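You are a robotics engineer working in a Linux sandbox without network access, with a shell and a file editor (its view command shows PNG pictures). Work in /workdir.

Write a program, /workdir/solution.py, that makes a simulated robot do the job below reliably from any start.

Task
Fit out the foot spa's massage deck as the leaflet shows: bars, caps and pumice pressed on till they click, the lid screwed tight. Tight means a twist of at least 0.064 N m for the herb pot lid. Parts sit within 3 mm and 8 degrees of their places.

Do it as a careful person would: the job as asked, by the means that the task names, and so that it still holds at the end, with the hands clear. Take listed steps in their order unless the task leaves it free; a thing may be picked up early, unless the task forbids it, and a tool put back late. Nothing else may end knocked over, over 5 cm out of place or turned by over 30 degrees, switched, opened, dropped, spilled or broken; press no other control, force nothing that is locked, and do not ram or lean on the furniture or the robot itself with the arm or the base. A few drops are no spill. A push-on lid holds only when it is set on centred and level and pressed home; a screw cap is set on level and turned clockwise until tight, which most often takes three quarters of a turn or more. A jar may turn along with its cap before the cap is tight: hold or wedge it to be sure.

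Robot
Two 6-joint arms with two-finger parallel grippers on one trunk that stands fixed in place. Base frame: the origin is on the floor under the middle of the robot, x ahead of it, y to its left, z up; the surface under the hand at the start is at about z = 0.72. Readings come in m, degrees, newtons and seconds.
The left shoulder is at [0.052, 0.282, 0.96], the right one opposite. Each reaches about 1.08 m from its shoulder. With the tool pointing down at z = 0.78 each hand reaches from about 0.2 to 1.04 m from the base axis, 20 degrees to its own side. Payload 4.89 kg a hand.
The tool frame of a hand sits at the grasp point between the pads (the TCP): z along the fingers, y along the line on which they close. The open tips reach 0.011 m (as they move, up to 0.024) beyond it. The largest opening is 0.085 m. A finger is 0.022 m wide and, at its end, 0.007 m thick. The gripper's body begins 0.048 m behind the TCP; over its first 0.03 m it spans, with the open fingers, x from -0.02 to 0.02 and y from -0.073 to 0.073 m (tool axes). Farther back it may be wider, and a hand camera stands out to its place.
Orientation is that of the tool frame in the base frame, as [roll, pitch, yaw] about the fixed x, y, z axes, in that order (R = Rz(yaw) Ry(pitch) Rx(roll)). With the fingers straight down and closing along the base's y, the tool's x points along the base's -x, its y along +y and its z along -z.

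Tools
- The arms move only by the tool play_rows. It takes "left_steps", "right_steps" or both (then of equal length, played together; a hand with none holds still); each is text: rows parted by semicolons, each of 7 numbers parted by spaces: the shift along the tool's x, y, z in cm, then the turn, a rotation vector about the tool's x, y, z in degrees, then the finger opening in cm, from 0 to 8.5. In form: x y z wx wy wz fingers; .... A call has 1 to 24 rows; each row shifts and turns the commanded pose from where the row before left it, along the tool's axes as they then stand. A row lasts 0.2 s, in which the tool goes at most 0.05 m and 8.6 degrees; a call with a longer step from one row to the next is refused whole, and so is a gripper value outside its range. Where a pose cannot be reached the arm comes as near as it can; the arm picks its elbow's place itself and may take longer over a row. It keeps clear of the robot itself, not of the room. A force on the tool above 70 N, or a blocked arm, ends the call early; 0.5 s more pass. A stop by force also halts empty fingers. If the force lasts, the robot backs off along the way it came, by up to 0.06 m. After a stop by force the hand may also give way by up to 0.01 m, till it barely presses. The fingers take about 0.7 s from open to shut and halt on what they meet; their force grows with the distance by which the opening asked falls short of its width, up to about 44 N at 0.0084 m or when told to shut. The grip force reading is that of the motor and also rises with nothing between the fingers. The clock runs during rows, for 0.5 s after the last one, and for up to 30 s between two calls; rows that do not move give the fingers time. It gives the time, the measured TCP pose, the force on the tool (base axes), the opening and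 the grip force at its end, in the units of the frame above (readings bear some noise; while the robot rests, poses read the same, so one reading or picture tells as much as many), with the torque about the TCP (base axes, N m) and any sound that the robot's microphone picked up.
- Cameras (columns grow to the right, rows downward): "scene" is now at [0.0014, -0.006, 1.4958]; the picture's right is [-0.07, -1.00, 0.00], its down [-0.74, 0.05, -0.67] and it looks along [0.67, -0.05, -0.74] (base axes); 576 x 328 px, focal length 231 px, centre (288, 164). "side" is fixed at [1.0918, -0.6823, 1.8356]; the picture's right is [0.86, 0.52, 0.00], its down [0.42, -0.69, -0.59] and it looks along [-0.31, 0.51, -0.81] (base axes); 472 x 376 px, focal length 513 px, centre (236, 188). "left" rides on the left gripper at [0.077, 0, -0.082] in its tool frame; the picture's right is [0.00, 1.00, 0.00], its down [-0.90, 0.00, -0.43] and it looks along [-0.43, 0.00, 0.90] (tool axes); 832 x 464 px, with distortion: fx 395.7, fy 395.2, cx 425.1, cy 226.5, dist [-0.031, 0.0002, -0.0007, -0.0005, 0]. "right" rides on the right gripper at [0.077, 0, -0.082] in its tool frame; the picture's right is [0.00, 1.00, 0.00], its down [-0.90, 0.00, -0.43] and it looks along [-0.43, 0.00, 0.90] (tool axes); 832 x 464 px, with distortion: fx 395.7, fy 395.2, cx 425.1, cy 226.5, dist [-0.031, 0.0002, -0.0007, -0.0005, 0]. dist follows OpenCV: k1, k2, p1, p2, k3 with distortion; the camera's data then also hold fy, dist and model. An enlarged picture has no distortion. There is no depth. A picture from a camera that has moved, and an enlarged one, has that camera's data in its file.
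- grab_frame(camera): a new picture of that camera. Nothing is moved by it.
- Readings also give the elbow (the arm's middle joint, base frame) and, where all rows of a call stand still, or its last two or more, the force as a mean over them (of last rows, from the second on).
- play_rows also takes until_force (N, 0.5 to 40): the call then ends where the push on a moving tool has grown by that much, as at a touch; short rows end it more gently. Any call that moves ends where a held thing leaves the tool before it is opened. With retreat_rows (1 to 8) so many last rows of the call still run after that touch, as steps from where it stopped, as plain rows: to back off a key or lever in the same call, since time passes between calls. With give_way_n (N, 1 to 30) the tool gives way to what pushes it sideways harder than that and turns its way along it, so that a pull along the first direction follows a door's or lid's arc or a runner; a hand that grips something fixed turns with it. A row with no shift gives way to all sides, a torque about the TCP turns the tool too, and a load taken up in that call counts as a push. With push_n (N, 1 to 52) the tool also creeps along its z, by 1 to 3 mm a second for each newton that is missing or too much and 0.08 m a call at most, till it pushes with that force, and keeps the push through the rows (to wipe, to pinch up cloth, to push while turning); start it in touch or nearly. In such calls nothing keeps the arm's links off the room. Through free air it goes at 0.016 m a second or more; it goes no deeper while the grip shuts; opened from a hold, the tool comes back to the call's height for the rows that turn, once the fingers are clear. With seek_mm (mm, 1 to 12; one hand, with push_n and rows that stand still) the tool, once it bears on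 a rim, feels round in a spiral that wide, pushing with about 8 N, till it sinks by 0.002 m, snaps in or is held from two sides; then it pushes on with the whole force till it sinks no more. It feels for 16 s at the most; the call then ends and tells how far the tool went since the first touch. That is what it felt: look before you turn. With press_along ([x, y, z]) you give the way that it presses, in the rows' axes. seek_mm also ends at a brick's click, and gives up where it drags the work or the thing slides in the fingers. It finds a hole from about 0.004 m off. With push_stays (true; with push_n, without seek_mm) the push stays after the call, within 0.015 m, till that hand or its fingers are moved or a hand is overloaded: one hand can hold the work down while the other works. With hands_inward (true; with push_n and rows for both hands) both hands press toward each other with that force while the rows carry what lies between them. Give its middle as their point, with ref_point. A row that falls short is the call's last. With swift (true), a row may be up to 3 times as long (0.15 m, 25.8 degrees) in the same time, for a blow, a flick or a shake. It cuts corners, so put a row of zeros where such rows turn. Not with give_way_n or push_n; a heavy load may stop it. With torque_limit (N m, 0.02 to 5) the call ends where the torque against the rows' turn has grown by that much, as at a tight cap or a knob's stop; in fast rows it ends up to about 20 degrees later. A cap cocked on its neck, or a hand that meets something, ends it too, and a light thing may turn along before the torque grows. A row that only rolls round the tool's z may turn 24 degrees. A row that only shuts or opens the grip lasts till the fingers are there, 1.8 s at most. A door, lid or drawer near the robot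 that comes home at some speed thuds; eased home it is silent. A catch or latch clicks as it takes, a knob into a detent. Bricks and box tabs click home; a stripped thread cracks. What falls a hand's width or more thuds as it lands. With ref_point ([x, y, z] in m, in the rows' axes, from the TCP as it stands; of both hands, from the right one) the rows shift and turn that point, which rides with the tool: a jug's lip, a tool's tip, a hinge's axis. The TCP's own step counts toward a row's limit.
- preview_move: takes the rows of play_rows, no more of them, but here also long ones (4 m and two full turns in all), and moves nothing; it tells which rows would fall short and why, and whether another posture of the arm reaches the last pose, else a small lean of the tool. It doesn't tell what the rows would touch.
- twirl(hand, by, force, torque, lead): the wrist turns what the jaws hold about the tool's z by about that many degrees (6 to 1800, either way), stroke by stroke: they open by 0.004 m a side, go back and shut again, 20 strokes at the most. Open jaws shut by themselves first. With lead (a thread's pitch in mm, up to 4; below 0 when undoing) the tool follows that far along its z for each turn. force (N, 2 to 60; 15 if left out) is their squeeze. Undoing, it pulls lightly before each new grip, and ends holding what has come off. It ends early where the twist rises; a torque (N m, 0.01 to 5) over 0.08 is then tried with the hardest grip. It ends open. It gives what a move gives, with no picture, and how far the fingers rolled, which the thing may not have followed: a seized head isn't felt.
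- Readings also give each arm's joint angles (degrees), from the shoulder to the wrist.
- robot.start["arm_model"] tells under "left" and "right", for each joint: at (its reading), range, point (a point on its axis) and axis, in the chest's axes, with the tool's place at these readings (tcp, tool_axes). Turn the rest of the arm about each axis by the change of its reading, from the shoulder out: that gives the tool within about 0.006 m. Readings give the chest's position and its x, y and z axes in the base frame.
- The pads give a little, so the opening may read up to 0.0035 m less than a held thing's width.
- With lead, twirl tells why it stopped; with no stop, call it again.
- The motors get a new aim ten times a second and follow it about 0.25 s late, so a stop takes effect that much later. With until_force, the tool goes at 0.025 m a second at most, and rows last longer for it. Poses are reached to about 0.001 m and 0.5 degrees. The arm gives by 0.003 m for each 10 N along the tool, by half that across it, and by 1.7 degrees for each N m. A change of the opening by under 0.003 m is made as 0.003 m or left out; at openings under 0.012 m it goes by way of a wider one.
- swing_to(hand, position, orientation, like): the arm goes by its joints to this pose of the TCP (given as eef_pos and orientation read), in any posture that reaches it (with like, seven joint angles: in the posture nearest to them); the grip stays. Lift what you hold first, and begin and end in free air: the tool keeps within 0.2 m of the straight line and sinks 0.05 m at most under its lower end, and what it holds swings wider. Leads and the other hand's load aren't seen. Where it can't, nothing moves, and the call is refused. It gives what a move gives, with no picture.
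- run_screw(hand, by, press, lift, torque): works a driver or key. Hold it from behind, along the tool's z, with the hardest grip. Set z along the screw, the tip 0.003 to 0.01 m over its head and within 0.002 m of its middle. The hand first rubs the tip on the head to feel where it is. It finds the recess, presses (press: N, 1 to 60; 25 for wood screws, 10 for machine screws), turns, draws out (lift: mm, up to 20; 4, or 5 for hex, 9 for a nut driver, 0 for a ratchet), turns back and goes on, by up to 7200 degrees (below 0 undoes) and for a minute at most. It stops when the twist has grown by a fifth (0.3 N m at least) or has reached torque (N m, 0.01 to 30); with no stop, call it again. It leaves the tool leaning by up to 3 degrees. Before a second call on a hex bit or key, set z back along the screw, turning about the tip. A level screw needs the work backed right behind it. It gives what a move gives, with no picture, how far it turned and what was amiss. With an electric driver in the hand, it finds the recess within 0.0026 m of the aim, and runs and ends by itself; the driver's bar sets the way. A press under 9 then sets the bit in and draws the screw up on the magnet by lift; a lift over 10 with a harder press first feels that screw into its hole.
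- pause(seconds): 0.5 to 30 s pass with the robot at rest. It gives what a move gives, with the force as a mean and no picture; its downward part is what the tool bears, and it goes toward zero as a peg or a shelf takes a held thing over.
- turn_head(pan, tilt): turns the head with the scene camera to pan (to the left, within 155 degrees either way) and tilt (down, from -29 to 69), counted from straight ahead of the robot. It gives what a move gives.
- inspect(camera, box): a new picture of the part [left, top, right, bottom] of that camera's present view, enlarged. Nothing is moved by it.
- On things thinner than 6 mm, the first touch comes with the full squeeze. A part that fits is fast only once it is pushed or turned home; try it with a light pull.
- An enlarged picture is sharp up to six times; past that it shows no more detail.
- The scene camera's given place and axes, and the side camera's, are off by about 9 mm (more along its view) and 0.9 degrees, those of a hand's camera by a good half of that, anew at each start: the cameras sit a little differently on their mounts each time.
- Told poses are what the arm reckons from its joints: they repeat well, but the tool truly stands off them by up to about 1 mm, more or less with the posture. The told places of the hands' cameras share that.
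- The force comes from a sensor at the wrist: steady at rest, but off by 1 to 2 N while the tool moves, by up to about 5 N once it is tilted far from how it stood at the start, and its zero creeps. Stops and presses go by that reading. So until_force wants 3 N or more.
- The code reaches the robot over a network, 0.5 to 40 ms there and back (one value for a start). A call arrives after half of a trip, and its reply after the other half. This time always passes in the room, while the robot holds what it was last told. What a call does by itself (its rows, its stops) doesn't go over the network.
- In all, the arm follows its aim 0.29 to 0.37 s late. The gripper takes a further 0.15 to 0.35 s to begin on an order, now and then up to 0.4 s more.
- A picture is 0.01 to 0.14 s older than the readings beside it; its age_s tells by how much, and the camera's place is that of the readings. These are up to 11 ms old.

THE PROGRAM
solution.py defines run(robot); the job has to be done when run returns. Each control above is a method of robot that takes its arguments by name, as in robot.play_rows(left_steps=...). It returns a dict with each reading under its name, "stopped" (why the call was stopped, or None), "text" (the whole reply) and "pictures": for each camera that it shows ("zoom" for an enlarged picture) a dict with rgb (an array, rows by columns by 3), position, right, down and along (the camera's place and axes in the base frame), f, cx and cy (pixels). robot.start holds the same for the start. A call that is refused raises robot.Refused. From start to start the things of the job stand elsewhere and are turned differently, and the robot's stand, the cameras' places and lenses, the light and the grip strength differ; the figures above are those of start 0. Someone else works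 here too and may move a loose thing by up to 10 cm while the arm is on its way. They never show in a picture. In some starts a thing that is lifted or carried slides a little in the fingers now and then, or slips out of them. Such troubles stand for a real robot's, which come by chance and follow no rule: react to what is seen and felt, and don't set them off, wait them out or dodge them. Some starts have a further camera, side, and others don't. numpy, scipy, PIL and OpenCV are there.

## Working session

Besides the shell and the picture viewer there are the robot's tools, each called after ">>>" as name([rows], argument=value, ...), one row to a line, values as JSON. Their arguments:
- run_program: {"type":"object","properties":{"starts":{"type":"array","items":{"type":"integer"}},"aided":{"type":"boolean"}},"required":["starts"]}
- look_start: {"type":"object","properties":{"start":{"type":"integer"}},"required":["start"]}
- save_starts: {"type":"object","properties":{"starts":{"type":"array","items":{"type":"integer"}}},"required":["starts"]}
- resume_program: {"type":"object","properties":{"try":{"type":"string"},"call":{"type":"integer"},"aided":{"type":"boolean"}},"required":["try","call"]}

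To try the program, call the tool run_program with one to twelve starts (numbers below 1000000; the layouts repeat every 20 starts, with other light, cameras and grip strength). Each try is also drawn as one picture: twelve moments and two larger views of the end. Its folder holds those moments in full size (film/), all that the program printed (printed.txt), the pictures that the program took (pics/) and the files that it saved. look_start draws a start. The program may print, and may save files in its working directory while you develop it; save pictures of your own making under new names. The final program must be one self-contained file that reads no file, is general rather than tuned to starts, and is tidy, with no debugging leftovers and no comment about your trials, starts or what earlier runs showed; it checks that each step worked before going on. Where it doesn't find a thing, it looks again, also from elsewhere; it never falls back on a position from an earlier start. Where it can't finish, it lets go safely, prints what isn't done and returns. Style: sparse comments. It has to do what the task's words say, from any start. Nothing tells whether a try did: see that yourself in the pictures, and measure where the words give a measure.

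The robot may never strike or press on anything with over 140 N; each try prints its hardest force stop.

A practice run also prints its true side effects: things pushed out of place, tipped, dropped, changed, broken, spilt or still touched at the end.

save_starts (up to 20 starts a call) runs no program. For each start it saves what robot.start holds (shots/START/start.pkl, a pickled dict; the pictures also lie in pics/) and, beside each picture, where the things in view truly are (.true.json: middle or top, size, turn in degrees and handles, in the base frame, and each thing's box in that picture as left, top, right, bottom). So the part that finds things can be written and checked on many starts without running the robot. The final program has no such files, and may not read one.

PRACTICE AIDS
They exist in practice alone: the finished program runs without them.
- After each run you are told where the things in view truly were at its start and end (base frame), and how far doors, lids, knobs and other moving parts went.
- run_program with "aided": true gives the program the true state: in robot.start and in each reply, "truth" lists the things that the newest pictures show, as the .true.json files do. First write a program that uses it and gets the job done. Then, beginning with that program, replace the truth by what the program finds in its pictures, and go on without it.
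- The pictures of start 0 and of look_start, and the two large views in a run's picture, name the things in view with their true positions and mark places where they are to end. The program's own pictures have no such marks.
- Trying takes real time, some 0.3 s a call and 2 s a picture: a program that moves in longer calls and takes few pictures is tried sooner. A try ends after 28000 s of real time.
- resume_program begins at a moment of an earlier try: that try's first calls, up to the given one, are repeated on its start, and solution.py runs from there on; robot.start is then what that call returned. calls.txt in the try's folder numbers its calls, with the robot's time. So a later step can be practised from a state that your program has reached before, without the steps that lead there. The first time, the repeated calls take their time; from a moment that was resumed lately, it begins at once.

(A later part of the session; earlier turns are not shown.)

>>> run_program(starts=[0,11,5])

```text
start 0: the program ran to its end; ended at 773 s after 432 calls; force stops 0; side effects: none; picture: runs/009_start0/film.png
truly, at the start (base frame, m): ribbed roller middle [0.868, 0.248, 0.741], turned -102.0 degrees; studded roller middle [0.815, 0.135, 0.741], turned -90.0 degrees; ribbed roller middle [0.815, 0.195, 0.741], turned -90.0 degrees; ribbed roller middle [0.705, 0.195, 0.741], turned -90.0 degrees; studded roller middle [0.746, 0.263, 0.741], turned 173.0 degrees; ribbed roller middle [0.705, 0.135, 0.741], turned -90.0 degrees; heel disc middle [0.585, 0.24, 0.734], turned -83.0 degrees; toe pad middle [0.643, -0.275, 0.736], turned 174.0 degrees; heel disc middle [0.585, 0.155, 0.734], turned -89.0 degrees; toe pad middle [0.823, -0.345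, 0.736], turned -32.0 degrees; herb basket middle [0.762, -0.3, 0.743], turned -83.0 degrees; pressed herb block middle [0.869, -0.157, 0.74], turned -87.0 degrees; keeper bar middle [0.605, 0.015, 0.733], turned -89.0 degrees; keeper bar middle [0.552, 0.015, 0.733], turned -89.0 degrees; keeper bar middle [0.552, -0.165, 0.733], turned -89.0 degrees; disc cap middle [0.638, 0.145, 0.735], turned -136.0 degrees
truly, at the end (base frame, m): ribbed roller middle [0.706, -0.004, 0.759], turned -90.0 degrees; studded roller middle [0.786, -0.051, 0.759], turned -90.0 degrees; ribbed roller middle [0.786, -0.096, 0.759], turned -90.0 degrees; ribbed roller middle [0.785, -0.005, 0.759], turned -90.0 degrees; studded roller middle [0.706, -0.051, 0.759], turned 90.0 degrees; ribbed roller middle [0.706, -0.097, 0.759], turned -90.0 degrees; heel disc middle [0.791, 0.057, 0.748], turned -83.0 degrees; toe pad middle [0.68, -0.158, 0.75], turned -90.0 degrees; heel disc middle [0.699, 0.057, 0.748], turned -89.0 degrees; toe pad middle [0.812, -0.158, 0.75], turned -90.0 degrees; herb basket middle [0.745, -0.192, 0.757], turned -83.0 degrees; pressed herb block middle [0.746, -0.192, 0.766], turned -87.0 degrees; keeper bar middle [0.826, -0.051, 0.772], turned -90.0 degrees; keeper bar middle [0.746, -0.05, 0.772], turned -90.0 degrees; keeper bar middle [0.666, -0.05, 0.772], turned -90.0 degrees; disc cap middle [0.7, 0.058, 0.763], turned -137.0 degrees
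9 728.2 | -0.0 0.0 -0.0)
[ 639 c391 #104]   miss (0.2 0.1 -0.3 | 0.4 -0.1 -0.1)
[ 645 c393 #104]    ~ stopped in row 19 (right hand): touch
[ 645 c393 #104]   gap (0.3 -0.1 13.1 | -0.3 0.1 0.1) F[-0.1  0.8  1.2] T[-0.09  0.03 -0.01] w55.2 g21
[ 695 c394 #104]    ~ fingers rolled: 626.0 | strokes: 6 | stopped: the twist at the wrist rose to the torque asked for
[ 695 c394 #104]   twirl (0.5 0.6 8.6 | -0.2 0.1 -77.5) F[0.2 0.9 0.2] T[-0.13  0.05  0.  ] w68.0 g0
[ 708 c395 #104]    ~ fingers rolled: 1.0 | strokes: 2 | stopped: the twist at the wrist rose to the torque asked for
[ 708 c395 #104]   twirl (0.4 0.7 9.0 | -0.2 0.1 -79.2) F[1.  0.6 0.6] T[-0.08  0.17 -0.01] w69.2 g0
[ 713 c399 #105]   deck m0.68 s0.16 r0.05 (745.7 -50.8 728.3 | -0.0 -0.0 -0.1)
[ 713 c399 #105]   seated m0.97 s1.00 r0.09 (0.4 -0.5 2.9 | -0.1 -0.7 0.0)
[ 730 c405 #107] == right pumice (533.9 -277.0 728.0 | -0.0 -0.0 -0.0) -> (0.0 -141.0 51.0 | 0.0 0.0 0.0) 0
[ 734 c408 #108] look (534.3 -277.1 727.4 | 0.0 -0.0 -0.0) 14.0 0 0.056
[ 739 c411 #109]   around m0.97 s1.00 r0.08 vs above (0.7 -0.1 0.1 | 0.0 -0.0 -0.0) hand off (0.4 -0.2 0.3 | 0.3 -0.0 -0.1)
[ 741 c412 #109]   grip F[0.  0.4 1.3] T[-0.05  0.01  0.01] w37.6 g17
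[ 741 c412 #109]   load (0.3 -0.0 -25.1 | 0.0 0.0 0.0)
[ 741 c413 #110]   held m0.76 s1.00 r0.07 (0.3 0.0 -25.1 | -0.0 -0.0 -0.0) free m0.77 s1.00 r0.03 (-0.1 0.0 -24.7 | -0.1 0.7 -0.0)
[ 746 c417 #111]   held m0.86 s1.00 r0.05 (0.2 0.0 -25.1 | -0.0 -0.0 0.0) free m0.88 s1.00 r0.02 (-0.0 0.0 -24.8 | 0.0 0.3 0.0)
[ 746 c417 #111]   deck m0.74 s0.18 r0.06 (746.0 -50.9 728.2 | 0.0 0.0 -0.2)
[ 746 c417 #111]   miss (0.1 -0.0 0.3 | -0.3 -0.0 -0.1)
[ 750 c419 #111]    ~ stopped in row 10 (right hand): touch
[ 750 c419 #111]   gap (0.3 0.3 4.5 | 0.3 -0.0 0.1) F[0.6 1.1 1.2] T[-0.15  0.11  0.01] w37.6 g17
[ 758 c424 #111]    ~ stopped in row 10 (right hand): touch
[ 758 c424 #111]   tips touch 5.9 F[0.4 0.8 1.3] T[-0.1   0.08  0.01] w0.0 g35
[ 760 c425 #111]    ~ heard: snap
[ 760 c425 #111]    push 30 F[-4.   1.3 29.1] T[-0.17  0.27  0.01] w0.0 g34
[ 762 c426 #111]    eased F[0.7 0.6 0.8] T[-0.13  0.08  0.02] w0.0 g36
[ 762 c426 #111]   press 30 4.4
[ 764 c427 #111]    push 50 F[-12.4  -0.3  49.5] T[-0.18  0.45  0.  ] w0.0 g34
[ 766 c428 #111]    eased F[1.  0.7 1.3] T[-0.06  0.15  0.  ] w0.0 g36
[ 766 c428 #111]   press 50 4.3
[ 769 c431 #112]   deck m0.80 s0.36 r0.07 (745.8 -50.7 728.2 | -0.0 0.0 -0.1)
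[ 769 c431 #112]   seated m0.96 s1.00 r0.05 (0.7 0.0 3.2 | 0.1 0.3 0.0)

start 11: the program ran to its end; ended at 861 s after 448 calls; force stops 0; side effects: none; picture: runs/009_start11/film.png
truly, at the start (base frame, m): ribbed roller middle [0.865, 0.155, 0.741], turned -90.0 degrees; studded roller middle [0.865, 0.035, 0.741], turned -90.0 degrees; ribbed roller middle [0.865, 0.095, 0.741], turned -90.0 degrees; ribbed roller middle [0.755, 0.095, 0.741], turned -90.0 degrees; studded roller middle [0.755, 0.155, 0.741], turned -90.0 degrees; ribbed roller middle [0.755, 0.035, 0.741], turned -90.0 degrees; heel disc middle [0.635, 0.14, 0.734], turned -83.0 degrees; toe pad middle [0.751, -0.468, 0.736], turned -21.0 degrees; heel disc middle [0.635, 0.055, 0.734], turned -89.0 degrees; toe pad middle [0.875, -0.465, 0.736], turned -95.0 degrees; herb basket middle [0.824, -0.382, 0.743], turned -173.0 degrees; pressed herb block middle [0.611, -0.479, 0.74], turned -121.0 degrees; keeper bar middle [0.655, -0.085, 0.733], turned -89.0 degrees; keeper bar middle [0.602, -0.085, 0.733], turned -89.0 degrees; keeper bar middle [0.602, -0.265, 0.733], turned -89.0 degrees; disc cap middle [0.655, -0.22, 0.735], turned -91.0 degrees
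truly, at the end (base frame, m): ribbed roller middle [0.756, -0.195, 0.759], turned -90.0 degrees; studded roller middle [0.836, -0.15, 0.759], turned -90.0 degrees; ribbed roller middle [0.757, -0.103, 0.759], turned -90.0 degrees; ribbed roller middle [0.836, -0.196, 0.759], turned -90.0 degrees; studded roller middle [0.756, -0.15, 0.759], turned -90.0 degrees; ribbed roller middle [0.836, -0.103, 0.759], turned -90.0 degrees; heel disc middle [0.842, -0.042, 0.748], turned -86.0 degrees; toe pad middle [0.862, -0.257, 0.75], turned 90.0 degrees; heel disc middle [0.751, -0.041, 0.748], turned -89.0 degrees; toe pad middle [0.73, -0.256, 0.75], turned -90.0 degrees; herb basket middle [0.796, -0.29, 0.757], turned -172.0 degrees; pressed herb block middle [0.796, -0.291, 0.766], turned -122.0 degrees; keeper bar middle [0.876, -0.15, 0.772], turned 90.0 degrees; keeper bar middle [0.796, -0.15, 0.772], turned 90.0 degrees; keeper bar middle [0.716, -0.15, 0.772], turned -90.0 degrees; disc cap middle [0.762, -0.037, 0.764], turned -70.0 degrees
8.7 | 0.0 0.0 -0.1)
[ 743 c413 #106]   miss (-0.7 -0.1 0.4 | -0.0 0.1 0.4)
[ 750 c415 #106]    ~ stopped in row 22 (right hand): touch
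[ 750 c415 #106]   gap (0.4 -0.2 7.2 | -0.0 -0.0 0.2) F[ 0.  -0.2  1.2] T[ 0.03 -0.03  0.01] w55.4 g20
[ 799 c416 #106]    ~ fingers rolled: 530.0 | strokes: 6 | stopped: the twist at the wrist rose to the torque asked for
[ 799 c416 #106]   twirl (-0.4 -0.1 3.9 | -0.3 -0.0 -1.7) F[-0.5 -0.5 -0.4] T[ 0.07 -0.05  0.01] w69.6 g0
[ 812 c417 #106]    ~ fingers rolled: 1.0 | strokes: 2 | stopped: the twist at the wrist rose to the torque asked for
[ 812 c417 #106]   twirl (-0.4 -0.1 4.3 | -0.2 -0.0 -4.4) F[-0.1 -0.6 -0.1] T[0.1 0.  0. ] w69.6 g0
[ 816 c421 #107]   deck m0.67 s0.22 r0.08 (795.8 -149.2 728.8 | 0.0 0.0 -0.1)
[ 816 c421 #107]   seated m0.98 s1.00 r0.10 (0.7 0.0 2.9 | 0.1 -0.6 -0.0)
[ 816 c421 #107] == right pumice (619.5 -417.1 728.2 | 0.0 0.0 -0.0) -> (0.0 -141.0 51.0 | 0.0 0.0 0.0) 0
[ 820 c424 #108] look (619.2 -417.6 728.5 | 0.0 0.0 -0.0) 14.0 0 0.056
[ 825 c427 #109]   around m0.92 s1.00 r0.04 vs above (0.1 -0.0 -0.0 | 0.0 0.0 0.0) hand off (0.2 0.0 0.2 | -0.0 -0.1 -0.1)
[ 828 c428 #109]   grip F[-0.4 -0.1  0.7] T[ 0.03 -0.04  0.  ] w37.3 g20
[ 828 c428 #109]   load (-0.1 -0.0 -25.1 | 0.0 0.0 0.0)
[ 828 c429 #110]   held m0.80 s1.00 r0.02 (-0.1 0.0 -25.1 | 0.0 0.0 -0.0) free m0.78 s1.00 r0.03 (0.0 0.0 -25.3 | 0.1 0.0 0.0)
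[ 833 c433 #111]   held m0.88 s1.00 r0.04 (-0.1 0.0 -25.1 | 0.0 0.0 0.0) free m0.86 s1.00 r0.03 (0.1 0.0 -25.4 | 0.1 -0.1 0.0)
[ 833 c433 #111]   deck m0.75 s0.13 r0.06 (795.7 -149.0 728.7 | 0.0 0.0 -0.1)
[ 833 c433 #111]   miss (0.3 -0.6 -0.2 | -0.3 -0.0 -0.0)
[ 837 c435 #111]    ~ stopped in row 9 (right hand): touch
[ 837 c435 #111]   gap (0.3 0.1 5.2 | 0.2 0.1 0.1) F[-0.2  0.   1.6] T[-0.01 -0.03  0.  ] w37.3 g20
[ 846 c440 #111]    ~ stopped in row 10 (right hand): touch
[ 846 c440 #111]   tips touch 5.6 F[-0.3 -0.2  1.8] T[ 0.03 -0.04  0.01] w0.0 g33
[ 848 c441 #111]    ~ heard: snap
[ 848 c441 #111]    push 30 F[-4.6 -1.4 29.5] T[0.01 0.14 0.02] w0.0 g32
[ 849 c442 #111]    eased F[ 0.  -0.8  3. ] T[ 0.13 -0.04  0.01] w0.0 g34
[ 849 c442 #111]   press 30 4.3
[ 851 c443 #111]    push 50 F[-12.6  -2.2  50.5] T[0.08 0.36 0.01] w0.0 g32
[ 853 c444 #111]    eased F[-0.7 -0.9  3.3] T[ 0.1  -0.09  0.02] w0.0 g32
[ 853 c444 #111]   press 50 4.2
[ 856 c447 #112]   deck m0.68 s0.27 r0.07 (796.0 -149.0 728.8 | -0.0 -0.0 -0.1)
[ 856 c447 #112]   seated m0.96 s1.00 r0.05 (0.3 0.1 3.3 | 0.3 0.3 0.0)

start 5: the program ran to its end; ended at 815 s after 458 calls; force stops 0; side effects: none; picture: runs/009_start5/film.png
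truly, at the start (base frame, m): ribbed roller middle [0.808, 0.165, 0.741], turned -147.0 degrees; studded roller middle [0.765, 0.035, 0.741], turned -90.0 degrees; ribbed roller middle [0.765, 0.095, 0.741], turned -90.0 degrees; ribbed roller middle [0.655, 0.095, 0.741], turned -90.0 degrees; studded roller middle [0.625, 0.16, 0.741], turned 75.0 degrees; ribbed roller middle [0.655, 0.035, 0.741], turned -90.0 degrees; heel disc middle [0.535, 0.14, 0.734], turned -83.0 degrees; toe pad middle [0.748, -0.405, 0.736], turned -14.0 degrees; heel disc middle [0.525, 0.049, 0.734], turned 159.0 degrees; toe pad middle [0.781, -0.493, 0.736], turned 91.0 degrees; herb basket middle [0.685, -0.385, 0.743], turned -86.0 degrees; pressed herb block middle [0.511, -0.467, 0.74], turned -64.0 degrees; keeper bar middle [0.555, -0.085, 0.733], turned -89.0 degrees; keeper bar middle [0.502, -0.085, 0.733], turned -89.0 degrees; keeper bar middle [0.502, -0.265, 0.733], turned -89.0 degrees; disc cap middle [0.571, -0.227, 0.735], turned 37.0 degrees
truly, at the end (base frame, m): ribbed roller middle [0.733, -0.196, 0.759], turned -91.0 degrees; studded roller middle [0.734, -0.151, 0.759], turned -91.0 degrees; ribbed roller middle [0.736, -0.104, 0.759], turned -91.0 degrees; ribbed roller middle [0.655, -0.196, 0.759], turned -91.0 degrees; studded roller middle [0.654, -0.15, 0.759], turned 89.0 degrees; ribbed roller middle [0.656, -0.104, 0.759], turned -91.0 degrees; heel disc middle [0.65, -0.041, 0.748], turned -84.0 degrees; toe pad middle [0.76, -0.258, 0.753], turned -91.0 degrees; heel disc middle [0.775, -0.041, 0.748], turned 165.0 degrees; toe pad middle [0.627, -0.256, 0.75], turned 89.0 degrees; herb basket middle [0.693, -0.291, 0.757], turned -86.0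 degrees; pressed herb block middle [0.693, -0.289, 0.766], turned -63.0 degrees; keeper bar middle [0.775, -0.151, 0.772], turned -91.0 degrees; keeper bar middle [0.615, -0.149, 0.772], turned -91.0 degrees; keeper bar middle [0.695, -0.15, 0.772], turned -91.0 degrees; disc cap middle [0.694, -0.027, 0.751], turned 103.0 degrees
-0.3 0.1)
[ 705 c424 #115]    ~ stopped in row 21 (right hand): touch
[ 705 c424 #115]   gap (-0.4 0.2 7.6 | -0.2 0.3 -0.1) F[0.1 0.  0.2] T[ 0.1  -0.02  0.02] w55.4 g20
[ 753 c425 #115]    ~ fingers rolled: 532.0 | strokes: 6 | stopped: the twist at the wrist rose to the torque asked for
[ 753 c425 #115]   twirl (-0.7 -0.0 4.1 | -0.8 0.3 -2.7) F[-0.4 -0.3  0.6] T[ 0.05 -0.06 -0.01] w68.6 g0
[ 766 c426 #115]    ~ fingers rolled: 1.0 | strokes: 2 | stopped: the twist at the wrist rose to the torque asked for
[ 766 c426 #115]   twirl (-0.7 -0.2 4.4 | -0.7 0.3 -4.9) F[-0.3  0.2  1.2] T[-0.01 -0.05  0.01] w69.8 g0
[ 770 c430 #116]   deck m0.59 s0.21 r0.04 (694.7 -150.0 728.5 | -0.0 0.0 -0.8)
[ 770 c430 #116]   seated m0.98 s1.00 r0.11 (0.6 0.2 3.1 | 0.2 -0.7 -0.0)
[ 770 c430 #116] == right pumice (655.7 -474.6 728.1 | 0.0 0.0 0.0) -> (0.0 -141.0 51.0 | 0.0 0.0 0.0) 0
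[ 774 c433 #117] look (655.6 -474.1 728.2 | 0.0 0.0 0.0) 14.0 0 0.056
[ 779 c436 #118]   around m0.95 s1.00 r0.04 vs above (0.2 0.2 0.0 | -0.0 -0.0 0.0) hand off (0.5 0.7 0.9 | -0.1 -0.1 0.1)
[ 782 c437 #118]   grip F[-0.6 -0.3  0.6] T[ 0.06 -0.09  0.01] w37.8 g19
[ 782 c437 #118]   load (-0.3 -0.0 -25.8 | 0.0 0.0 0.0)
[ 782 c438 #119]   held m0.79 s1.00 r0.07 (-0.2 -0.1 -25.8 | 0.0 -0.0 -0.0) free m0.78 s1.00 r0.03 (-0.5 -0.1 -25.4 | -0.0 0.3 -0.0)
[ 787 c442 #120]   held m0.89 s1.00 r0.05 (-0.3 -0.0 -25.8 | -0.0 -0.0 -0.0) free m0.89 s1.00 r0.02 (-0.4 -0.1 -25.5 | 0.0 0.1 -0.0)
[ 787 c442 #120]   deck m0.74 s0.13 r0.06 (695.0 -150.2 728.5 | -0.0 -0.0 -0.9)
[ 787 c442 #120]   miss (-0.0 -0.4 -1.2 | -0.0 0.1 -0.4)
[ 791 c444 #120]    ~ stopped in row 9 (right hand): touch
[ 791 c444 #120]   gap (-0.2 0.4 4.9 | -0.0 -0.0 0.4) F[-0.2 -0.1  1.6] T[ 0.03 -0.04  0.03] w37.8 g19
[ 799 c449 #120]    ~ stopped in row 8 (right hand): touch
[ 799 c449 #120]   tips touch 6.0 F[-0.3 -0.1  1.6] T[ 0.03 -0.05  0.01] w0.0 g24
[ 801 c450 #120]    ~ heard: snap
[ 801 c450 #120]    push 30 F[-7.2 -1.2 29.7] T[0.05 0.19 0.02] w0.0 g24
[ 803 c451 #120]    eased F[ 0.2 -0.3  0.7] T[0.06 0.03 0.01] w0.0 g27
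[ 803 c451 #120]   press 30 4.6
[ 804 c452 #120]    push 50 F[-9.9 -2.  48.4] T[0.02 0.32 0.02] w0.0 g24
[ 806 c453 #120]    eased F[-0.1  0.   0.3] T[ 0.02 -0.02  0.01] w0.0 g27
[ 806 c453 #120]   press 50 4.4
[ 810 c455 #120] off aim (0.2 0.1 2.0 | 0.1 0.4 -0.1)
[ 811 c457 #121]   deck m0.63 s0.27 r0.06 (694.6 -149.9 728.5 | -0.0 -0.0 -0.8)
[ 811 c457 #121]   seated m0.99 s1.00 r0.06 (0.5 0.1 3.2 | -0.1 0.5 -0.0)
```

```bash
cd /workdir && cat > dev/brief.sh <<'E'
#!/bin/bash
# brief.sh RUNDIR : one line per notable event
grep -E "==|SETBACK|gap|seated|heard|tips touch|press [0-9]|off aim|Error|Trace|stopped" $1/printed.txt | grep -v ": touch$" | sed -E 's/ T\[[^]]*\]//; s/ \| -?0\.0 -?0\.0 / | /g' | cut -c1-${2:-125}
E
chmod +x dev/brief.sh; dev/brief.sh runs/009_start5 | awk '/keeper bar/{f=1} f' | head -80
```

```text
[ 262 c147 #44] == right keeper bar (555.9 -84.1 727.3 | 91.4) -> (80.0 0.0 38.6 | 90.0) 0
[ 286 c162 #49]   gap (-0.1 -0.2 1.4 | -0.1) F[-0.1  0.   1.8] w16.0 g26
[ 295 c167 #49]   tips touch 1.9 F[-0.3  0.   2.1] w0.0 g24
[ 297 c168 #49]    ~ heard: snap
[ 298 c169 #49]   press 30 0.5
[ 302 c171 #49]   press 50 0.4
[ 305 c174 #50]   seated m0.96 s1.00 r0.04 (0.2 0.2 0.7 | -0.0 -0.4 -0.0)
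[ 305 c174 #50] == right keeper bar (501.2 -265.9 727.1 | 91.0) -> (0.0 0.0 38.6 | 90.0) 0
[ 327 c187 #54]   gap (0.0 -0.3 1.3 | 0.0 -0.1 0.2) F[-0.2  0.3  1.8] w16.0 g23
[ 336 c192 #54]   tips touch 1.9 F[0.4 0.2 2. ] w0.0 g24
[ 338 c193 #54]    ~ heard: snap
[ 340 c194 #54]   press 30 0.5
[ 344 c196 #54]   press 50 0.7
[ 346 c199 #55]   seated m0.99 s1.00 r0.08 (0.2 0.1 0.5 | 0.1 -0.2 0.2)
[ 346 c199 #55] == right keeper bar (501.6 -85.4 726.8 | 91.0) -> (-80.0 0.0 38.6 | 90.0) 0
[ 366 c212 #59]   gap (-0.1 -0.1 1.2 | -0.1 0.0 0.3) F[-0.2 -0.1  1.8] w16.0 g29
[ 374 c217 #59]   tips touch 1.9 F[0.1 0.  1.9] w0.0 g24
[ 376 c218 #59]    ~ heard: snap
[ 378 c219 #59]   press 30 0.5
[ 382 c221 #59]   press 50 0.4
[ 385 c223 #59] off aim (0.2 -0.0 3.0 | -0.1 0.1 0.0)
[ 386 c225 #60]   seated m0.96 s1.00 r0.07 (-0.1 -0.1 -0.2 | -0.1 0.0 0.0)
[ 386 c225 #60] == right heel disc (525.7 48.7 727.7 | -0.0) -> (46.0 108.0 14.0 | 0.0) 0
[ 411 c242 #66]   gap (0.2 0.4 21.7 | 0.2 0.2 0.0) F[ 0.  -0.3  1.3] w47.2 g19
[ 416 c246 #67]   seated m0.16 s1.00 r0.29 (4.2 -0.4 4.5 | 0.3 0.3 0.0)
[ 416 c246 #67] == right heel disc (535.6 140.4 728.1 | 0.0) -> (-46.0 108.0 14.0 | 0.0) 0
[ 439 c259 #71]   gap (0.2 0.6 -0.0 | -0.0 -0.1 0.0) F[-0.5  0.2  1.8] w47.6 g20
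[ 444 c263 #72]   seated m1.00 s0.62 r0.07 (0.8 0.5 -1.8 | -0.0 -0.6 0.0)
[ 444 c263 #72] == right disc cap (555.2 -280.0 728.9 | -0.0) -> (46.0 108.0 27.1 | 0.0) 0
[ 467 c278 #77]   gap (0.4 0.5 10.1 | -0.0 -0.1 0.0) F[-0.5 -0.5  0.9] w18.3 g20
[ 476 c283 #77]   tips touch -3.0 F[-0.6 -0.4  0.2] w0.0 g27
[ 479 c285 #77]   press 30 -5.0
[ 483 c287 #77]   press 50 -5.3
[ 486 c290 #78]   seated m0.00 s1.00 r9.00 (-0.0 0.0 0.0 | -0.0)
[ 486 c290 #78] == right disc cap (570.8 -227.8 730.5 | 0.0) -> (-46.0 108.0 27.1 | 0.0) 0
[ 506 c303 #82]   gap (0.0 0.2 11.0 | 0.1 -0.3 0.0) F[-0.1 -0.5  1.7] w17.9 g20
[ 515 c308 #82]   tips touch -2.8 F[-0.1 -0.6  1. ] w0.0 g24
[ 518 c310 #82]   press 30 -5.2
[ 523 c312 #82]   press 50 -5.3
[ 526 c315 #83]   seated m0.00 s1.00 r9.00 (-0.0 0.0 0.0 | 0.0)
[ 526 c315 #83] == right toe pad (748.3 -405.9 728.0 | 167.2) -> (66.0 -107.0 14.0 | 90.0) 0
[ 537 c321 #85] SETBACK the grip on the toe pad failed
[ 543 c326 #86] == right toe pad (748.3 -405.6 728.5 | 166.3) -> (66.0 -107.0 14.0 | 90.0) 0
[ 553 c332 #88] SETBACK the grip on the toe pad failed
[ 559 c337 #89] == right toe pad (748.1 -405.3 728.1 | 166.3) -> (66.0 -107.0 14.0 | 90.0) 0
[ 580 c350 #93]   gap (-0.3 0.4 4.5 | -0.1 -0.1 -0.2) F[ 0.1 -0.9  0.6] w33.5 g6
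[ 584 c354 #94]   seated m0.97 s1.00 r0.17 (0.7 -0.8 2.3 | -0.3 0.1 0.0)
[ 584 c354 #94] == right toe pad (781.8 -493.1 727.8 | 91.4) -> (-66.0 -107.0 14.0 | 90.0) 0
[ 606 c367 #98]   gap (0.3 0.3 0.2 | 0.3 0.1 0.2) F[ 0.  -0.4  1.4] w33.5 g7
[ 610 c371 #99]   seated m0.97 s1.00 r0.07 (0.6 0.1 2.2 | 0.0 0.4 0.0)
[ 610 c371 #99] == right herb basket (685.6 -385.1 728.3 | -0.0) -> (0.0 -141.0 14.0 | 0.0) 0
[ 634 c384 #103]   gap (-0.1 0.0 0.5 | -0.2 -0.0 -0.1) F[ 0.  -0.6  1.1] w39.4 g19
[ 638 c388 #104]   seated m1.00 s0.57 r0.03 (0.3 0.1 0.1 | 0.3 -0.0 0.0)
[ 638 c388 #104] == right herb block (511.5 -467.8 728.2 | -0.0) -> (0.0 -141.0 24.0 | 0.0) 0
[ 660 c401 #108]   gap (0.2 0.8 3.0 | 0.1 -0.1 -0.1) F[ 0.  -0.4  0.6] w28.1 g19
[ 665 c405 #109]   seated m1.00 s0.50 r0.10 (0.6 1.5 0.5 | -0.1 0.3 -0.0)
[ 683 c411 #111] == right lid (608.0 -393.2 728.2 | 0.0) -> (0.0 -141.0 19.0 | 0.0) 0
[ 705 c424 #115]   gap (-0.4 0.2 7.6 | -0.2 0.3 -0.1) F[0.1 0.  0.2] w55.4 g20
[ 753 c425 #115]    ~ fingers rolled: 532.0 | strokes: 6 | stopped: the twist at the wrist rose to the torque asked for
[ 766 c426 #115]    ~ fingers rolled: 1.0 | strokes: 2 | stopped: the twist at the wrist rose to the torque asked for
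[ 770 c430 #116]   seated m0.98 s1.00 r0.11 (0.6 0.2 3.1 | 0.2 -0.7 -0.0)
[ 770 c430 #116] == right pumice (655.7 -474.6 728.1 | 0.0) -> (0.0 -141.0 51.0 | 0.0) 0
[ 791 c444 #120]   gap (-0.2 0.4 4.9 | 0.4) F[-0.2 -0.1  1.6] w37.8 g19
[ 799 c449 #120]   tips touch 6.0 F[-0.3 -0.1  1.6] w0.0 g24
[ 801 c450 #120]    ~ heard: snap
[ 803 c451 #120]   press 30 4.6
[ 806 c453 #120]   press 50 4.4
[ 810 c455 #120] off aim (0.2 0.1 2.0 | 0.1 0.4 -0.1)
[ 811 c457 #121]   seated m0.99 s1.00 r0.06 (0.5 0.1 3.2 | -0.1 0.5 -0.0)
```

```bash
cd /workdir && awk '/== .* heel disc/{f=1} /== .* toe pad/{f=0} f' runs/009_start11/printed.txt | cut -c1-165
```

```text
[ 475 c246 #61] == right heel disc (637.3 140.5 728.3 | -0.0 0.0 0.0) -> (46.0 108.0 14.0 | 0.0 0.0 0.0) 0
[ 480 c248 #62] look (634.9 140.4 728.4 | 0.0 0.0 -0.0) 14.0 0 0.066
[ 486 c251 #63]   around m1.00 s1.00 r0.14 vs above (0.3 -0.0 0.1 | 0.0 -0.0 0.0) hand off (0.3 0.4 -0.1 | -0.1 0.2 0.1)
[ 488 c252 #63]   grip F[ 0.1 -0.7  0.4] T[0.1 0.  0. ] w47.5 g20
[ 488 c252 #63]   load (0.1 -0.0 -23.8 | 0.0 0.0 0.0)
[ 488 c253 #64]   held m0.80 s1.00 r0.13 (0.1 -0.0 -23.7 | -0.0 -0.1 0.0) free m0.82 s1.00 r0.04 (-0.5 -0.0 -22.9 | -0.2 0.7 -0.0)
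[ 495 c257 #65]   held m0.90 s1.00 r0.10 (0.1 0.0 -23.7 | -0.0 -0.0 0.0) free m0.92 s1.00 r0.07 (0.1 0.0 -23.6 | -0.4 -0.5 0.0)
[ 495 c257 #65]   deck m0.66 s0.06 r0.01 (797.3 -149.6 728.7 | -0.0 0.0 0.0)
[ 495 c257 #65]   miss (1.9 -0.5 0.9 | 0.0 -0.2 -0.1)
[ 496 c259 #66]   held m0.89 s1.00 r0.08 (0.1 0.0 -23.7 | -0.0 -0.1 0.0) free m0.89 s1.00 r0.04 (-0.1 -0.0 -23.4 | -0.5 -0.1 0.0)
[ 496 c259 #66]   deck m0.70 s0.05 r0.01 (797.4 -149.6 728.8 | 0.0 0.0 0.0)
[ 496 c259 #66]   miss (-0.3 -0.0 0.5 | 0.0 -0.2 -0.0)
[ 501 c261 #66]    ~ stopped in row 13 (right hand): touch
[ 501 c261 #66]   gap (-0.0 -0.1 13.3 | 0.4 0.1 0.1) F[-0.3 -0.6  1.6] T[ 0.08 -0.03  0.01] w47.5 g21
[ 505 c265 #67]   deck m0.74 s0.17 r0.05 (795.3 -149.0 728.7 | 0.0 0.0 -0.0)
[ 505 c265 #67]   seated m1.00 s0.62 r0.05 (0.4 -0.1 -1.5 | 0.2 -0.6 -0.0)
[ 505 c265 #67] == right heel disc (634.8 55.2 728.5 | -0.0 -0.0 0.0) -> (-46.0 108.0 14.0 | 0.0 0.0 0.0) 0
[ 509 c267 #68] look (634.9 55.3 728.6 | -0.0 -0.0 0.0) 14.0 0 0.066
[ 514 c270 #69]   around m1.00 s1.00 r0.04 vs above (-0.0 -0.1 0.0 | 0.0 -0.0 -0.0) hand off (0.3 0.1 -1.6 | 0.2 -0.2 -0.3)
[ 516 c271 #69]   grip F[ 0.2 -0.5  0.8] T[0.06 0.04 0.  ] w47.9 g21
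[ 516 c271 #69]   load (-0.4 -0.0 -22.4 | 0.0 0.0 0.0)
[ 516 c272 #70]   held m0.85 s1.00 r0.05 (-0.5 -0.0 -22.4 | -0.0 0.0 -0.0) free m0.83 s1.00 r0.04 (-0.8 0.0 -22.1 | -0.0 0.9 -0.0)
[ 522 c276 #71]   held m0.79 s1.00 r0.06 (-0.5 0.0 -22.4 | 0.0 0.0 -0.0) free m0.79 s1.00 r0.04 (-0.4 0.0 -22.6 | 0.1 0.3 0.0)
[ 522 c276 #71]   deck m0.96 s0.16 r0.02 (795.3 -149.5 728.7 | -0.0 -0.0 -0.0)
[ 522 c276 #71]   miss (-0.3 -0.3 0.6 | -0.2 0.2 0.3)
[ 528 c278 #71]    ~ stopped in row 20 (right hand): touch
[ 528 c278 #71]   gap (0.2 0.3 0.1 | 0.2 -0.2 -0.2) F[ 0.2 -0.4  1.5] T[0.08 0.02 0.02] w47.9 g20
[ 533 c282 #72]   deck m0.78 s0.46 r0.05 (795.2 -149.3 728.7 | 0.0 0.0 -0.0)
[ 533 c282 #72]   seated m1.00 s0.62 r0.08 (1.0 0.3 -1.5 | 0.2 -0.4 -0.0)
[ 533 c282 #72] == right disc cap (664.0 -316.5 729.0 | 0.0 0.0 0.0) -> (46.0 108.0 27.1 | 0.0 0.0 0.0) 0
[ 537 c284 #73] look (663.5 -317.3 729.6 | 0.0 0.0 0.0) 14.0 0 0.036000000000000004
[ 542 c287 #74]   around m0.98 s1.00 r0.05 vs above (-0.2 -0.2 -0.0 | -0.0 0.0 0.0) hand off (0.9 0.1 0.5 | 0.1 0.1 -0.3)
[ 544 c288 #74]   grip F[-0.3 -0.2  0.1] T[ 0.04 -0.03  0.01] w18.5 g19
[ 544 c288 #74]   load (-1.1 -0.0 -26.7 | 0.0 0.0 0.0)
[ 544 c289 #75]   held m0.80 s1.00 r0.04 (-1.0 0.0 -26.7 | -0.0 -0.0 0.0) free m0.93 s1.00 r0.06 (-0.8 0.0 -27.5 | -0.1 2.7 -0.0)
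[ 550 c293 #76]   held m0.56 s1.00 r0.08 (-1.0 0.0 -26.7 | -0.0 -0.0 0.0) free m0.53 s1.00 r0.02 (-0.5 0.0 -27.7 | 0.0 1.2 -0.0)
[ 550 c293 #76]   deck m0.64 s0.07 r0.02 (795.6 -149.3 728.8 | 0.0 0.0 0.0)
[ 550 c293 #76]   miss (0.5 -0.1 0.1 | -0.1 0.1 0.3)
[ 554 c295 #76]    ~ stopped in row 10 (right hand): touch
[ 554 c295 #76]   gap (-0.6 -0.2 2.5 | 0.1 -0.1 -0.2) F[-0.5 -0.4  1.4] T[ 0.04 -0.03  0.02] w18.5 g20
[ 563 c300 #76]    ~ stopped in row 12 (right hand): touch
[ 563 c300 #76]   tips touch 2.2 F[ 0.  -0.7  1.4] T[0.1  0.02 0.01] w0.0 g32
[ 565 c301 #76]    ~ heard: snap
[ 565 c301 #76]    push 30 F[-8.6 -3.8 29.6] T[0.   0.19 0.02] w0.0 g32
[ 567 c302 #76]    eased F[-1.2 -0.7  5. ] T[0.02 0.06 0.01] w0.0 g32
[ 567 c302 #76]   press 30 0.4
[ 569 c303 #76]    push 50 F[-14.1  -5.7  49. ] T[-0.15  0.34  0.01] w0.0 g32
[ 571 c304 #76]    eased F[-2.4 -1.5  8.4] T[0.05 0.   0.01] w0.0 g32
[ 571 c304 #76]   press 50 0.1
[ 574 c306 #76] off aim (0.3 -0.1 -3.7 | 0.0 0.5 0.0)
[ 575 c308 #77]   deck m0.68 s0.20 r0.06 (795.4 -149.2 728.7 | 0.0 0.0 0.0)
[ 575 c308 #77]   seated m0.88 s1.00 r0.04 (0.6 -0.1 0.0 | 0.3 -0.4 -0.0)
[ 575 c308 #77] == right disc cap (654.4 -220.2 730.3 | 0.0 -0.0 -0.0) -> (-46.0 108.0 27.1 | 0.0 0.0 0.0) 0
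[ 579 c310 #78] look (654.4 -219.6 730.5 | 0.0 -0.0 -0.0) 14.0 0 0.036000000000000004
[ 584 c313 #79]   around m0.67 s1.00 r0.05 vs above (-0.6 0.0 -0.0 | -0.0 -0.0 0.0) hand off (0.0 0.0 -0.8 | -0.0 -0.0 -0.1)
[ 586 c314 #79]   grip F[-0.7 -0.3  0.7] T[ 0.05 -0.09  0.01] w18.5 g20
[ 586 c314 #79]   load (-0.6 0.0 -25.4 | 0.0 0.0 0.0)
[ 586 c315 #80]   held m0.74 s1.00 r0.14 (-0.6 0.0 -25.4 | -0.0 -0.0 0.0) free m0.69 s1.00 r0.02 (0.3 0.0 -27.2 | 0.0 2.7 0.0)
[ 592 c319 #81]   held m0.59 s1.00 r0.17 (-0.6 0.0 -25.4 | -0.0 -0.0 0.0) free m0.61 s1.00 r0.03 (0.6 0.1 -27.4 | 0.0 1.9 -0.0)
[ 592 c319 #81]   deck m0.92 s0.17 r0.02 (795.4 -149.4 728.7 | -0.0 -0.0 -0.0)
[ 592 c319 #81]   miss (-0.0 -0.5 0.5 | 0.1 0.0 0.1)
[ 596 c321 #81]    ~ stopped in row 5 (right hand): touch
[ 596 c321 #81]   gap (0.2 0.7 10.7 | -0.1 -0.0 -0.1) F[ 0.1 -0.1  1.4] T[0.02 0.01 0.02] w18.5 g20
[ 604 c326 #81]    ~ stopped in row 12 (right hand): touch
[ 604 c326 #81]   tips touch 3.1 F[-0.3 -0.3  2. ] T[ 0.03 -0.03  0.01] w0.0 g34
[ 606 c327 #81]    push 30 F[-6.3 -4.9 29. ] T[ 0.01 -0.04  0.  ] w0.0 g32
[ 608 c328 #81]    eased F[ 0.4 -1.2  5.2] T[ 0.08 -0.05  0.01] w0.0 g34
[ 608 c328 #81]   press 30 2.3
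[ 610 c329 #81]    push 50 F[-14.   -8.9  50.3] T[ 0.02 -0.11  0.  ] w0.0 g32
[ 612 c330 #81]    eased F[-0.7 -0.8  4.5] T[ 0.03 -0.03  0.  ] w0.0 g34
[ 612 c330 #81]   press 50 1.9
[ 615 c332 #81] off aim (1.4 -0.3 -0.9 | -0.1 1.4 -0.0)
[ 616 c334 #82]   deck m0.82 s0.49 r0.07 (795.6 -149.2 728.7 | 0.0 0.0 -0.0)
[ 616 c334 #82]   seated m0.68 s0.88 r0.19 (8.6 3.0 4.6 | -0.9 0.2 -0.0)
```

```bash
cd /workdir && sed -n '/c225 #60. == right heel/,/c315 #83. ==/p' runs/009_start5/printed.txt | grep -E "==|look|around|held|deck|miss|gap" | cut -c1-150; python3 dev/show.py 009_start5 64 66 76 77 81 82 -s 0.9
```

```text
[ 386 c225 #60] == right heel disc (525.7 48.7 727.7 | -0.0 0.0 -0.0) -> (46.0 108.0 14.0 | 0.0 0.0 0.0) 0
[ 392 c227 #61] look (525.7 49.1 728.0 | -0.0 0.0 0.0) 14.0 0 0.066
[ 397 c230 #62]   around m1.00 s1.00 r0.12 vs above (0.3 -0.1 0.1 | 0.0 -0.0 0.0) hand off (-0.1 -0.6 0.6 | 0.2 0.1 0.2)
[ 399 c232 #63]   held m0.91 s1.00 r0.12 (0.3 -0.1 -24.6 | 0.0 -0.0 0.0) free m0.92 s1.00 r0.03 (-0.2 -0.1 -23.8 | 0.0 0.5 -0.0)
[ 405 c236 #64]   held m0.92 s1.00 r0.14 (0.3 -0.0 -24.6 | -0.0 -0.0 0.0) free m0.93 s1.00 r0.05 (-0.1 -0.1 -24.0 | -0.2 0.1 -0.0)
[ 405 c236 #64]   deck m0.60 s0.06 r0.01 (697.9 -149.9 728.5 | 0.0 0.0 0.1)
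[ 405 c236 #64]   miss (2.5 0.2 -0.1 | -0.0 0.2 -0.1)
[ 406 c238 #65]   held m0.91 s1.00 r0.14 (0.3 -0.1 -24.5 | -0.0 -0.1 0.0) free m0.94 s1.00 r0.04 (-0.1 -0.1 -23.9 | -0.2 0.2 -0.0)
[ 406 c238 #65]   deck m0.54 s0.06 r0.01 (698.7 -149.7 728.5 | -0.0 -0.0 0.1)
[ 406 c238 #65]   miss (1.4 0.7 -0.5 | -0.0 0.3 -0.1)
[ 408 c240 #66]   held m0.92 s1.00 r0.11 (0.3 -0.1 -24.5 | -0.0 -0.1 0.0) free m0.91 s1.00 r0.05 (-0.0 -0.1 -24.0 | -0.2 -0.0 -0.0)
[ 408 c240 #66]   deck m0.55 s0.07 r0.01 (701.8 -149.7 728.5 | -0.0 0.0 0.1)
[ 408 c240 #66]   miss (3.6 -0.1 -0.4 | -0.1 -0.2 -0.1)
[ 411 c242 #66]   gap (0.2 0.4 21.7 | 0.2 0.2 0.0) F[ 0.  -0.3  1.3] T[0.05 0.01 0.01] w47.2 g19
[ 416 c246 #67]   deck m0.55 s0.20 r0.06 (696.2 -149.7 728.5 | -0.0 -0.0 0.1)
[ 416 c246 #67] == right heel disc (535.6 140.4 728.1 | 0.0 -0.0 0.0) -> (-46.0 108.0 14.0 | 0.0 0.0 0.0) 0
[ 419 c248 #68] look (535.7 140.0 728.5 | 0.0 -0.0 0.0) 14.0 0 0.066
[ 425 c251 #69]   around m1.00 s1.00 r0.04 vs above (0.0 0.1 0.0 | 0.0 -0.0 0.0) hand off (0.4 0.4 -0.2 | 0.0 -0.1 0.2)
[ 427 c253 #70]   held m0.88 s1.00 r0.04 (-0.6 -0.0 -23.9 | -0.0 0.0 -0.0) free m0.89 s1.00 r0.03 (-0.8 -0.0 -23.6 | -0.0 0.6 -0.0)
[ 433 c257 #71]   held m0.92 s1.00 r0.06 (-0.6 -0.1 -23.9 | -0.0 0.0 -0.0) free m0.93 s1.00 r0.03 (-0.6 -0.1 -23.9 | -0.0 0.4 -0.0)
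[ 433 c257 #71]   deck m0.75 s0.20 r0.02 (695.8 -149.8 728.5 | -0.0 0.0 0.1)
[ 433 c257 #71]   miss (-0.2 -0.4 0.3 | 0.0 0.1 -0.1)
[ 439 c259 #71]   gap (0.2 0.6 -0.0 | -0.0 -0.1 0.0) F[-0.5  0.2  1.8] T[-0.02 -0.07  0.02] w47.6 g20
[ 444 c263 #72]   deck m0.68 s0.50 r0.05 (695.9 -149.6 728.4 | 0.0 0.0 0.1)
[ 444 c263 #72] == right disc cap (555.2 -280.0 728.9 | 0.0 0.0 -0.0) -> (46.0 108.0 27.1 | 0.0 0.0 0.0) 0
[ 448 c265 #73] look (555.3 -280.2 729.6 | 0.0 0.0 -0.0) 14.0 0 0.036000000000000004
[ 453 c268 #74]   around m0.96 s1.00 r0.05 vs above (-0.6 0.0 0.0 | -0.0 0.0 -0.0) hand off (-0.4 -0.4 -0.1 | 0.0 -0.2 0.2)
[ 455 c270 #75]   held m0.76 s1.00 r0.05 (-0.2 -0.1 -26.1 | 0.0 -0.0 -0.0) free m0.77 s1.00 r0.03 (0.3 -0.1 -27.1 | -0.1 2.3 -0.0)
[ 462 c274 #76]   held m0.56 s1.00 r0.05 (-0.2 -0.0 -26.1 | -0.0 -0.0 -0.0) free m0.68 s1.00 r0.06 (0.5 -0.0 -27.3 | -0.0 0.8 -0.0)
[ 462 c274 #76]   deck m0.50 s0.07 r0.01 (697.8 -149.8 728.5 | 0.0 -0.0 0.1)
[ 462 c274 #76]   miss (1.9 0.3 1.3 | 0.0 0.1 -0.1)
[ 463 c276 #77]   held m0.56 s1.00 r0.06 (-0.1 -0.0 -26.1 | -0.0 -0.0 -0.0) free m0.61 s1.00 r0.04 (0.5 -0.0 -27.3 | -0.0 1.2 -0.0)
[ 463 c276 #77]   deck m0.49 s0.07 r0.01 (698.4 -149.8 728.5 | -0.0 -0.0 0.1)
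[ 463 c276 #77]   miss (0.8 0.6 0.8 | 0.0 0.1 -0.1)
[ 467 c278 #77]   gap (0.4 0.5 10.1 | -0.0 -0.1 0.0) F[-0.5 -0.5  0.9] T[ 0.07 -0.07  0.01] w18.3 g20
[ 486 c290 #78]   deck m0.57 s0.23 r0.09 (696.1 -149.9 728.5 | -0.0 -0.0 0.0)
[ 486 c290 #78] == right disc cap (570.8 -227.8 730.5 | 0.0 0.0 0.0) -> (-46.0 108.0 27.1 | 0.0 0.0 0.0) 0
[ 490 c292 #79] look (570.6 -227.1 730.8 | 0.0 0.0 -0.0) 14.0 0 0.036000000000000004
[ 495 c295 #80]   around m0.76 s1.00 r0.06 vs above (-0.9 0.2 -0.0 | 0.0 -0.0 0.0) hand off (-0.4 0.4 -1.0 | -0.2 -0.2 0.2)
[ 497 c297 #81]   held m0.71 s1.00 r0.10 (-0.5 -0.1 -25.3 | 0.0 -0.0 -0.0) free m0.75 s1.00 r0.05 (0.6 -0.0 -27.4 | -0.0 1.8 -0.0)
[ 503 c301 #82]   held m0.67 s1.00 r0.20 (-0.5 -0.1 -25.3 | 0.0 -0.0 0.0) free m0.68 s1.00 r0.05 (1.0 -0.0 -27.8 | -0.1 0.5 -0.0)
[ 503 c301 #82]   deck m0.74 s0.19 r0.02 (696.0 -149.6 728.5 | 0.0 0.0 0.1)
[ 503 c301 #82]   miss (-0.1 0.4 0.2 | -0.2 0.3 -0.1)
[ 506 c303 #82]   gap (0.0 0.2 11.0 | 0.1 -0.3 0.0) F[-0.1 -0.5  1.7] T[ 0.07 -0.05  0.02] w17.9 g20
[ 526 c315 #83]   deck m0.67 s0.54 r0.06 (695.9 -149.6 728.5 | 0.0 0.0 0.1)
[ 526 c315 #83] == right toe pad (748.3 -405.9 728.0 | 0.0 -0.0 167.2) -> (66.0 -107.0 14.0 | 0.0 0.0 90.0) 0
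```

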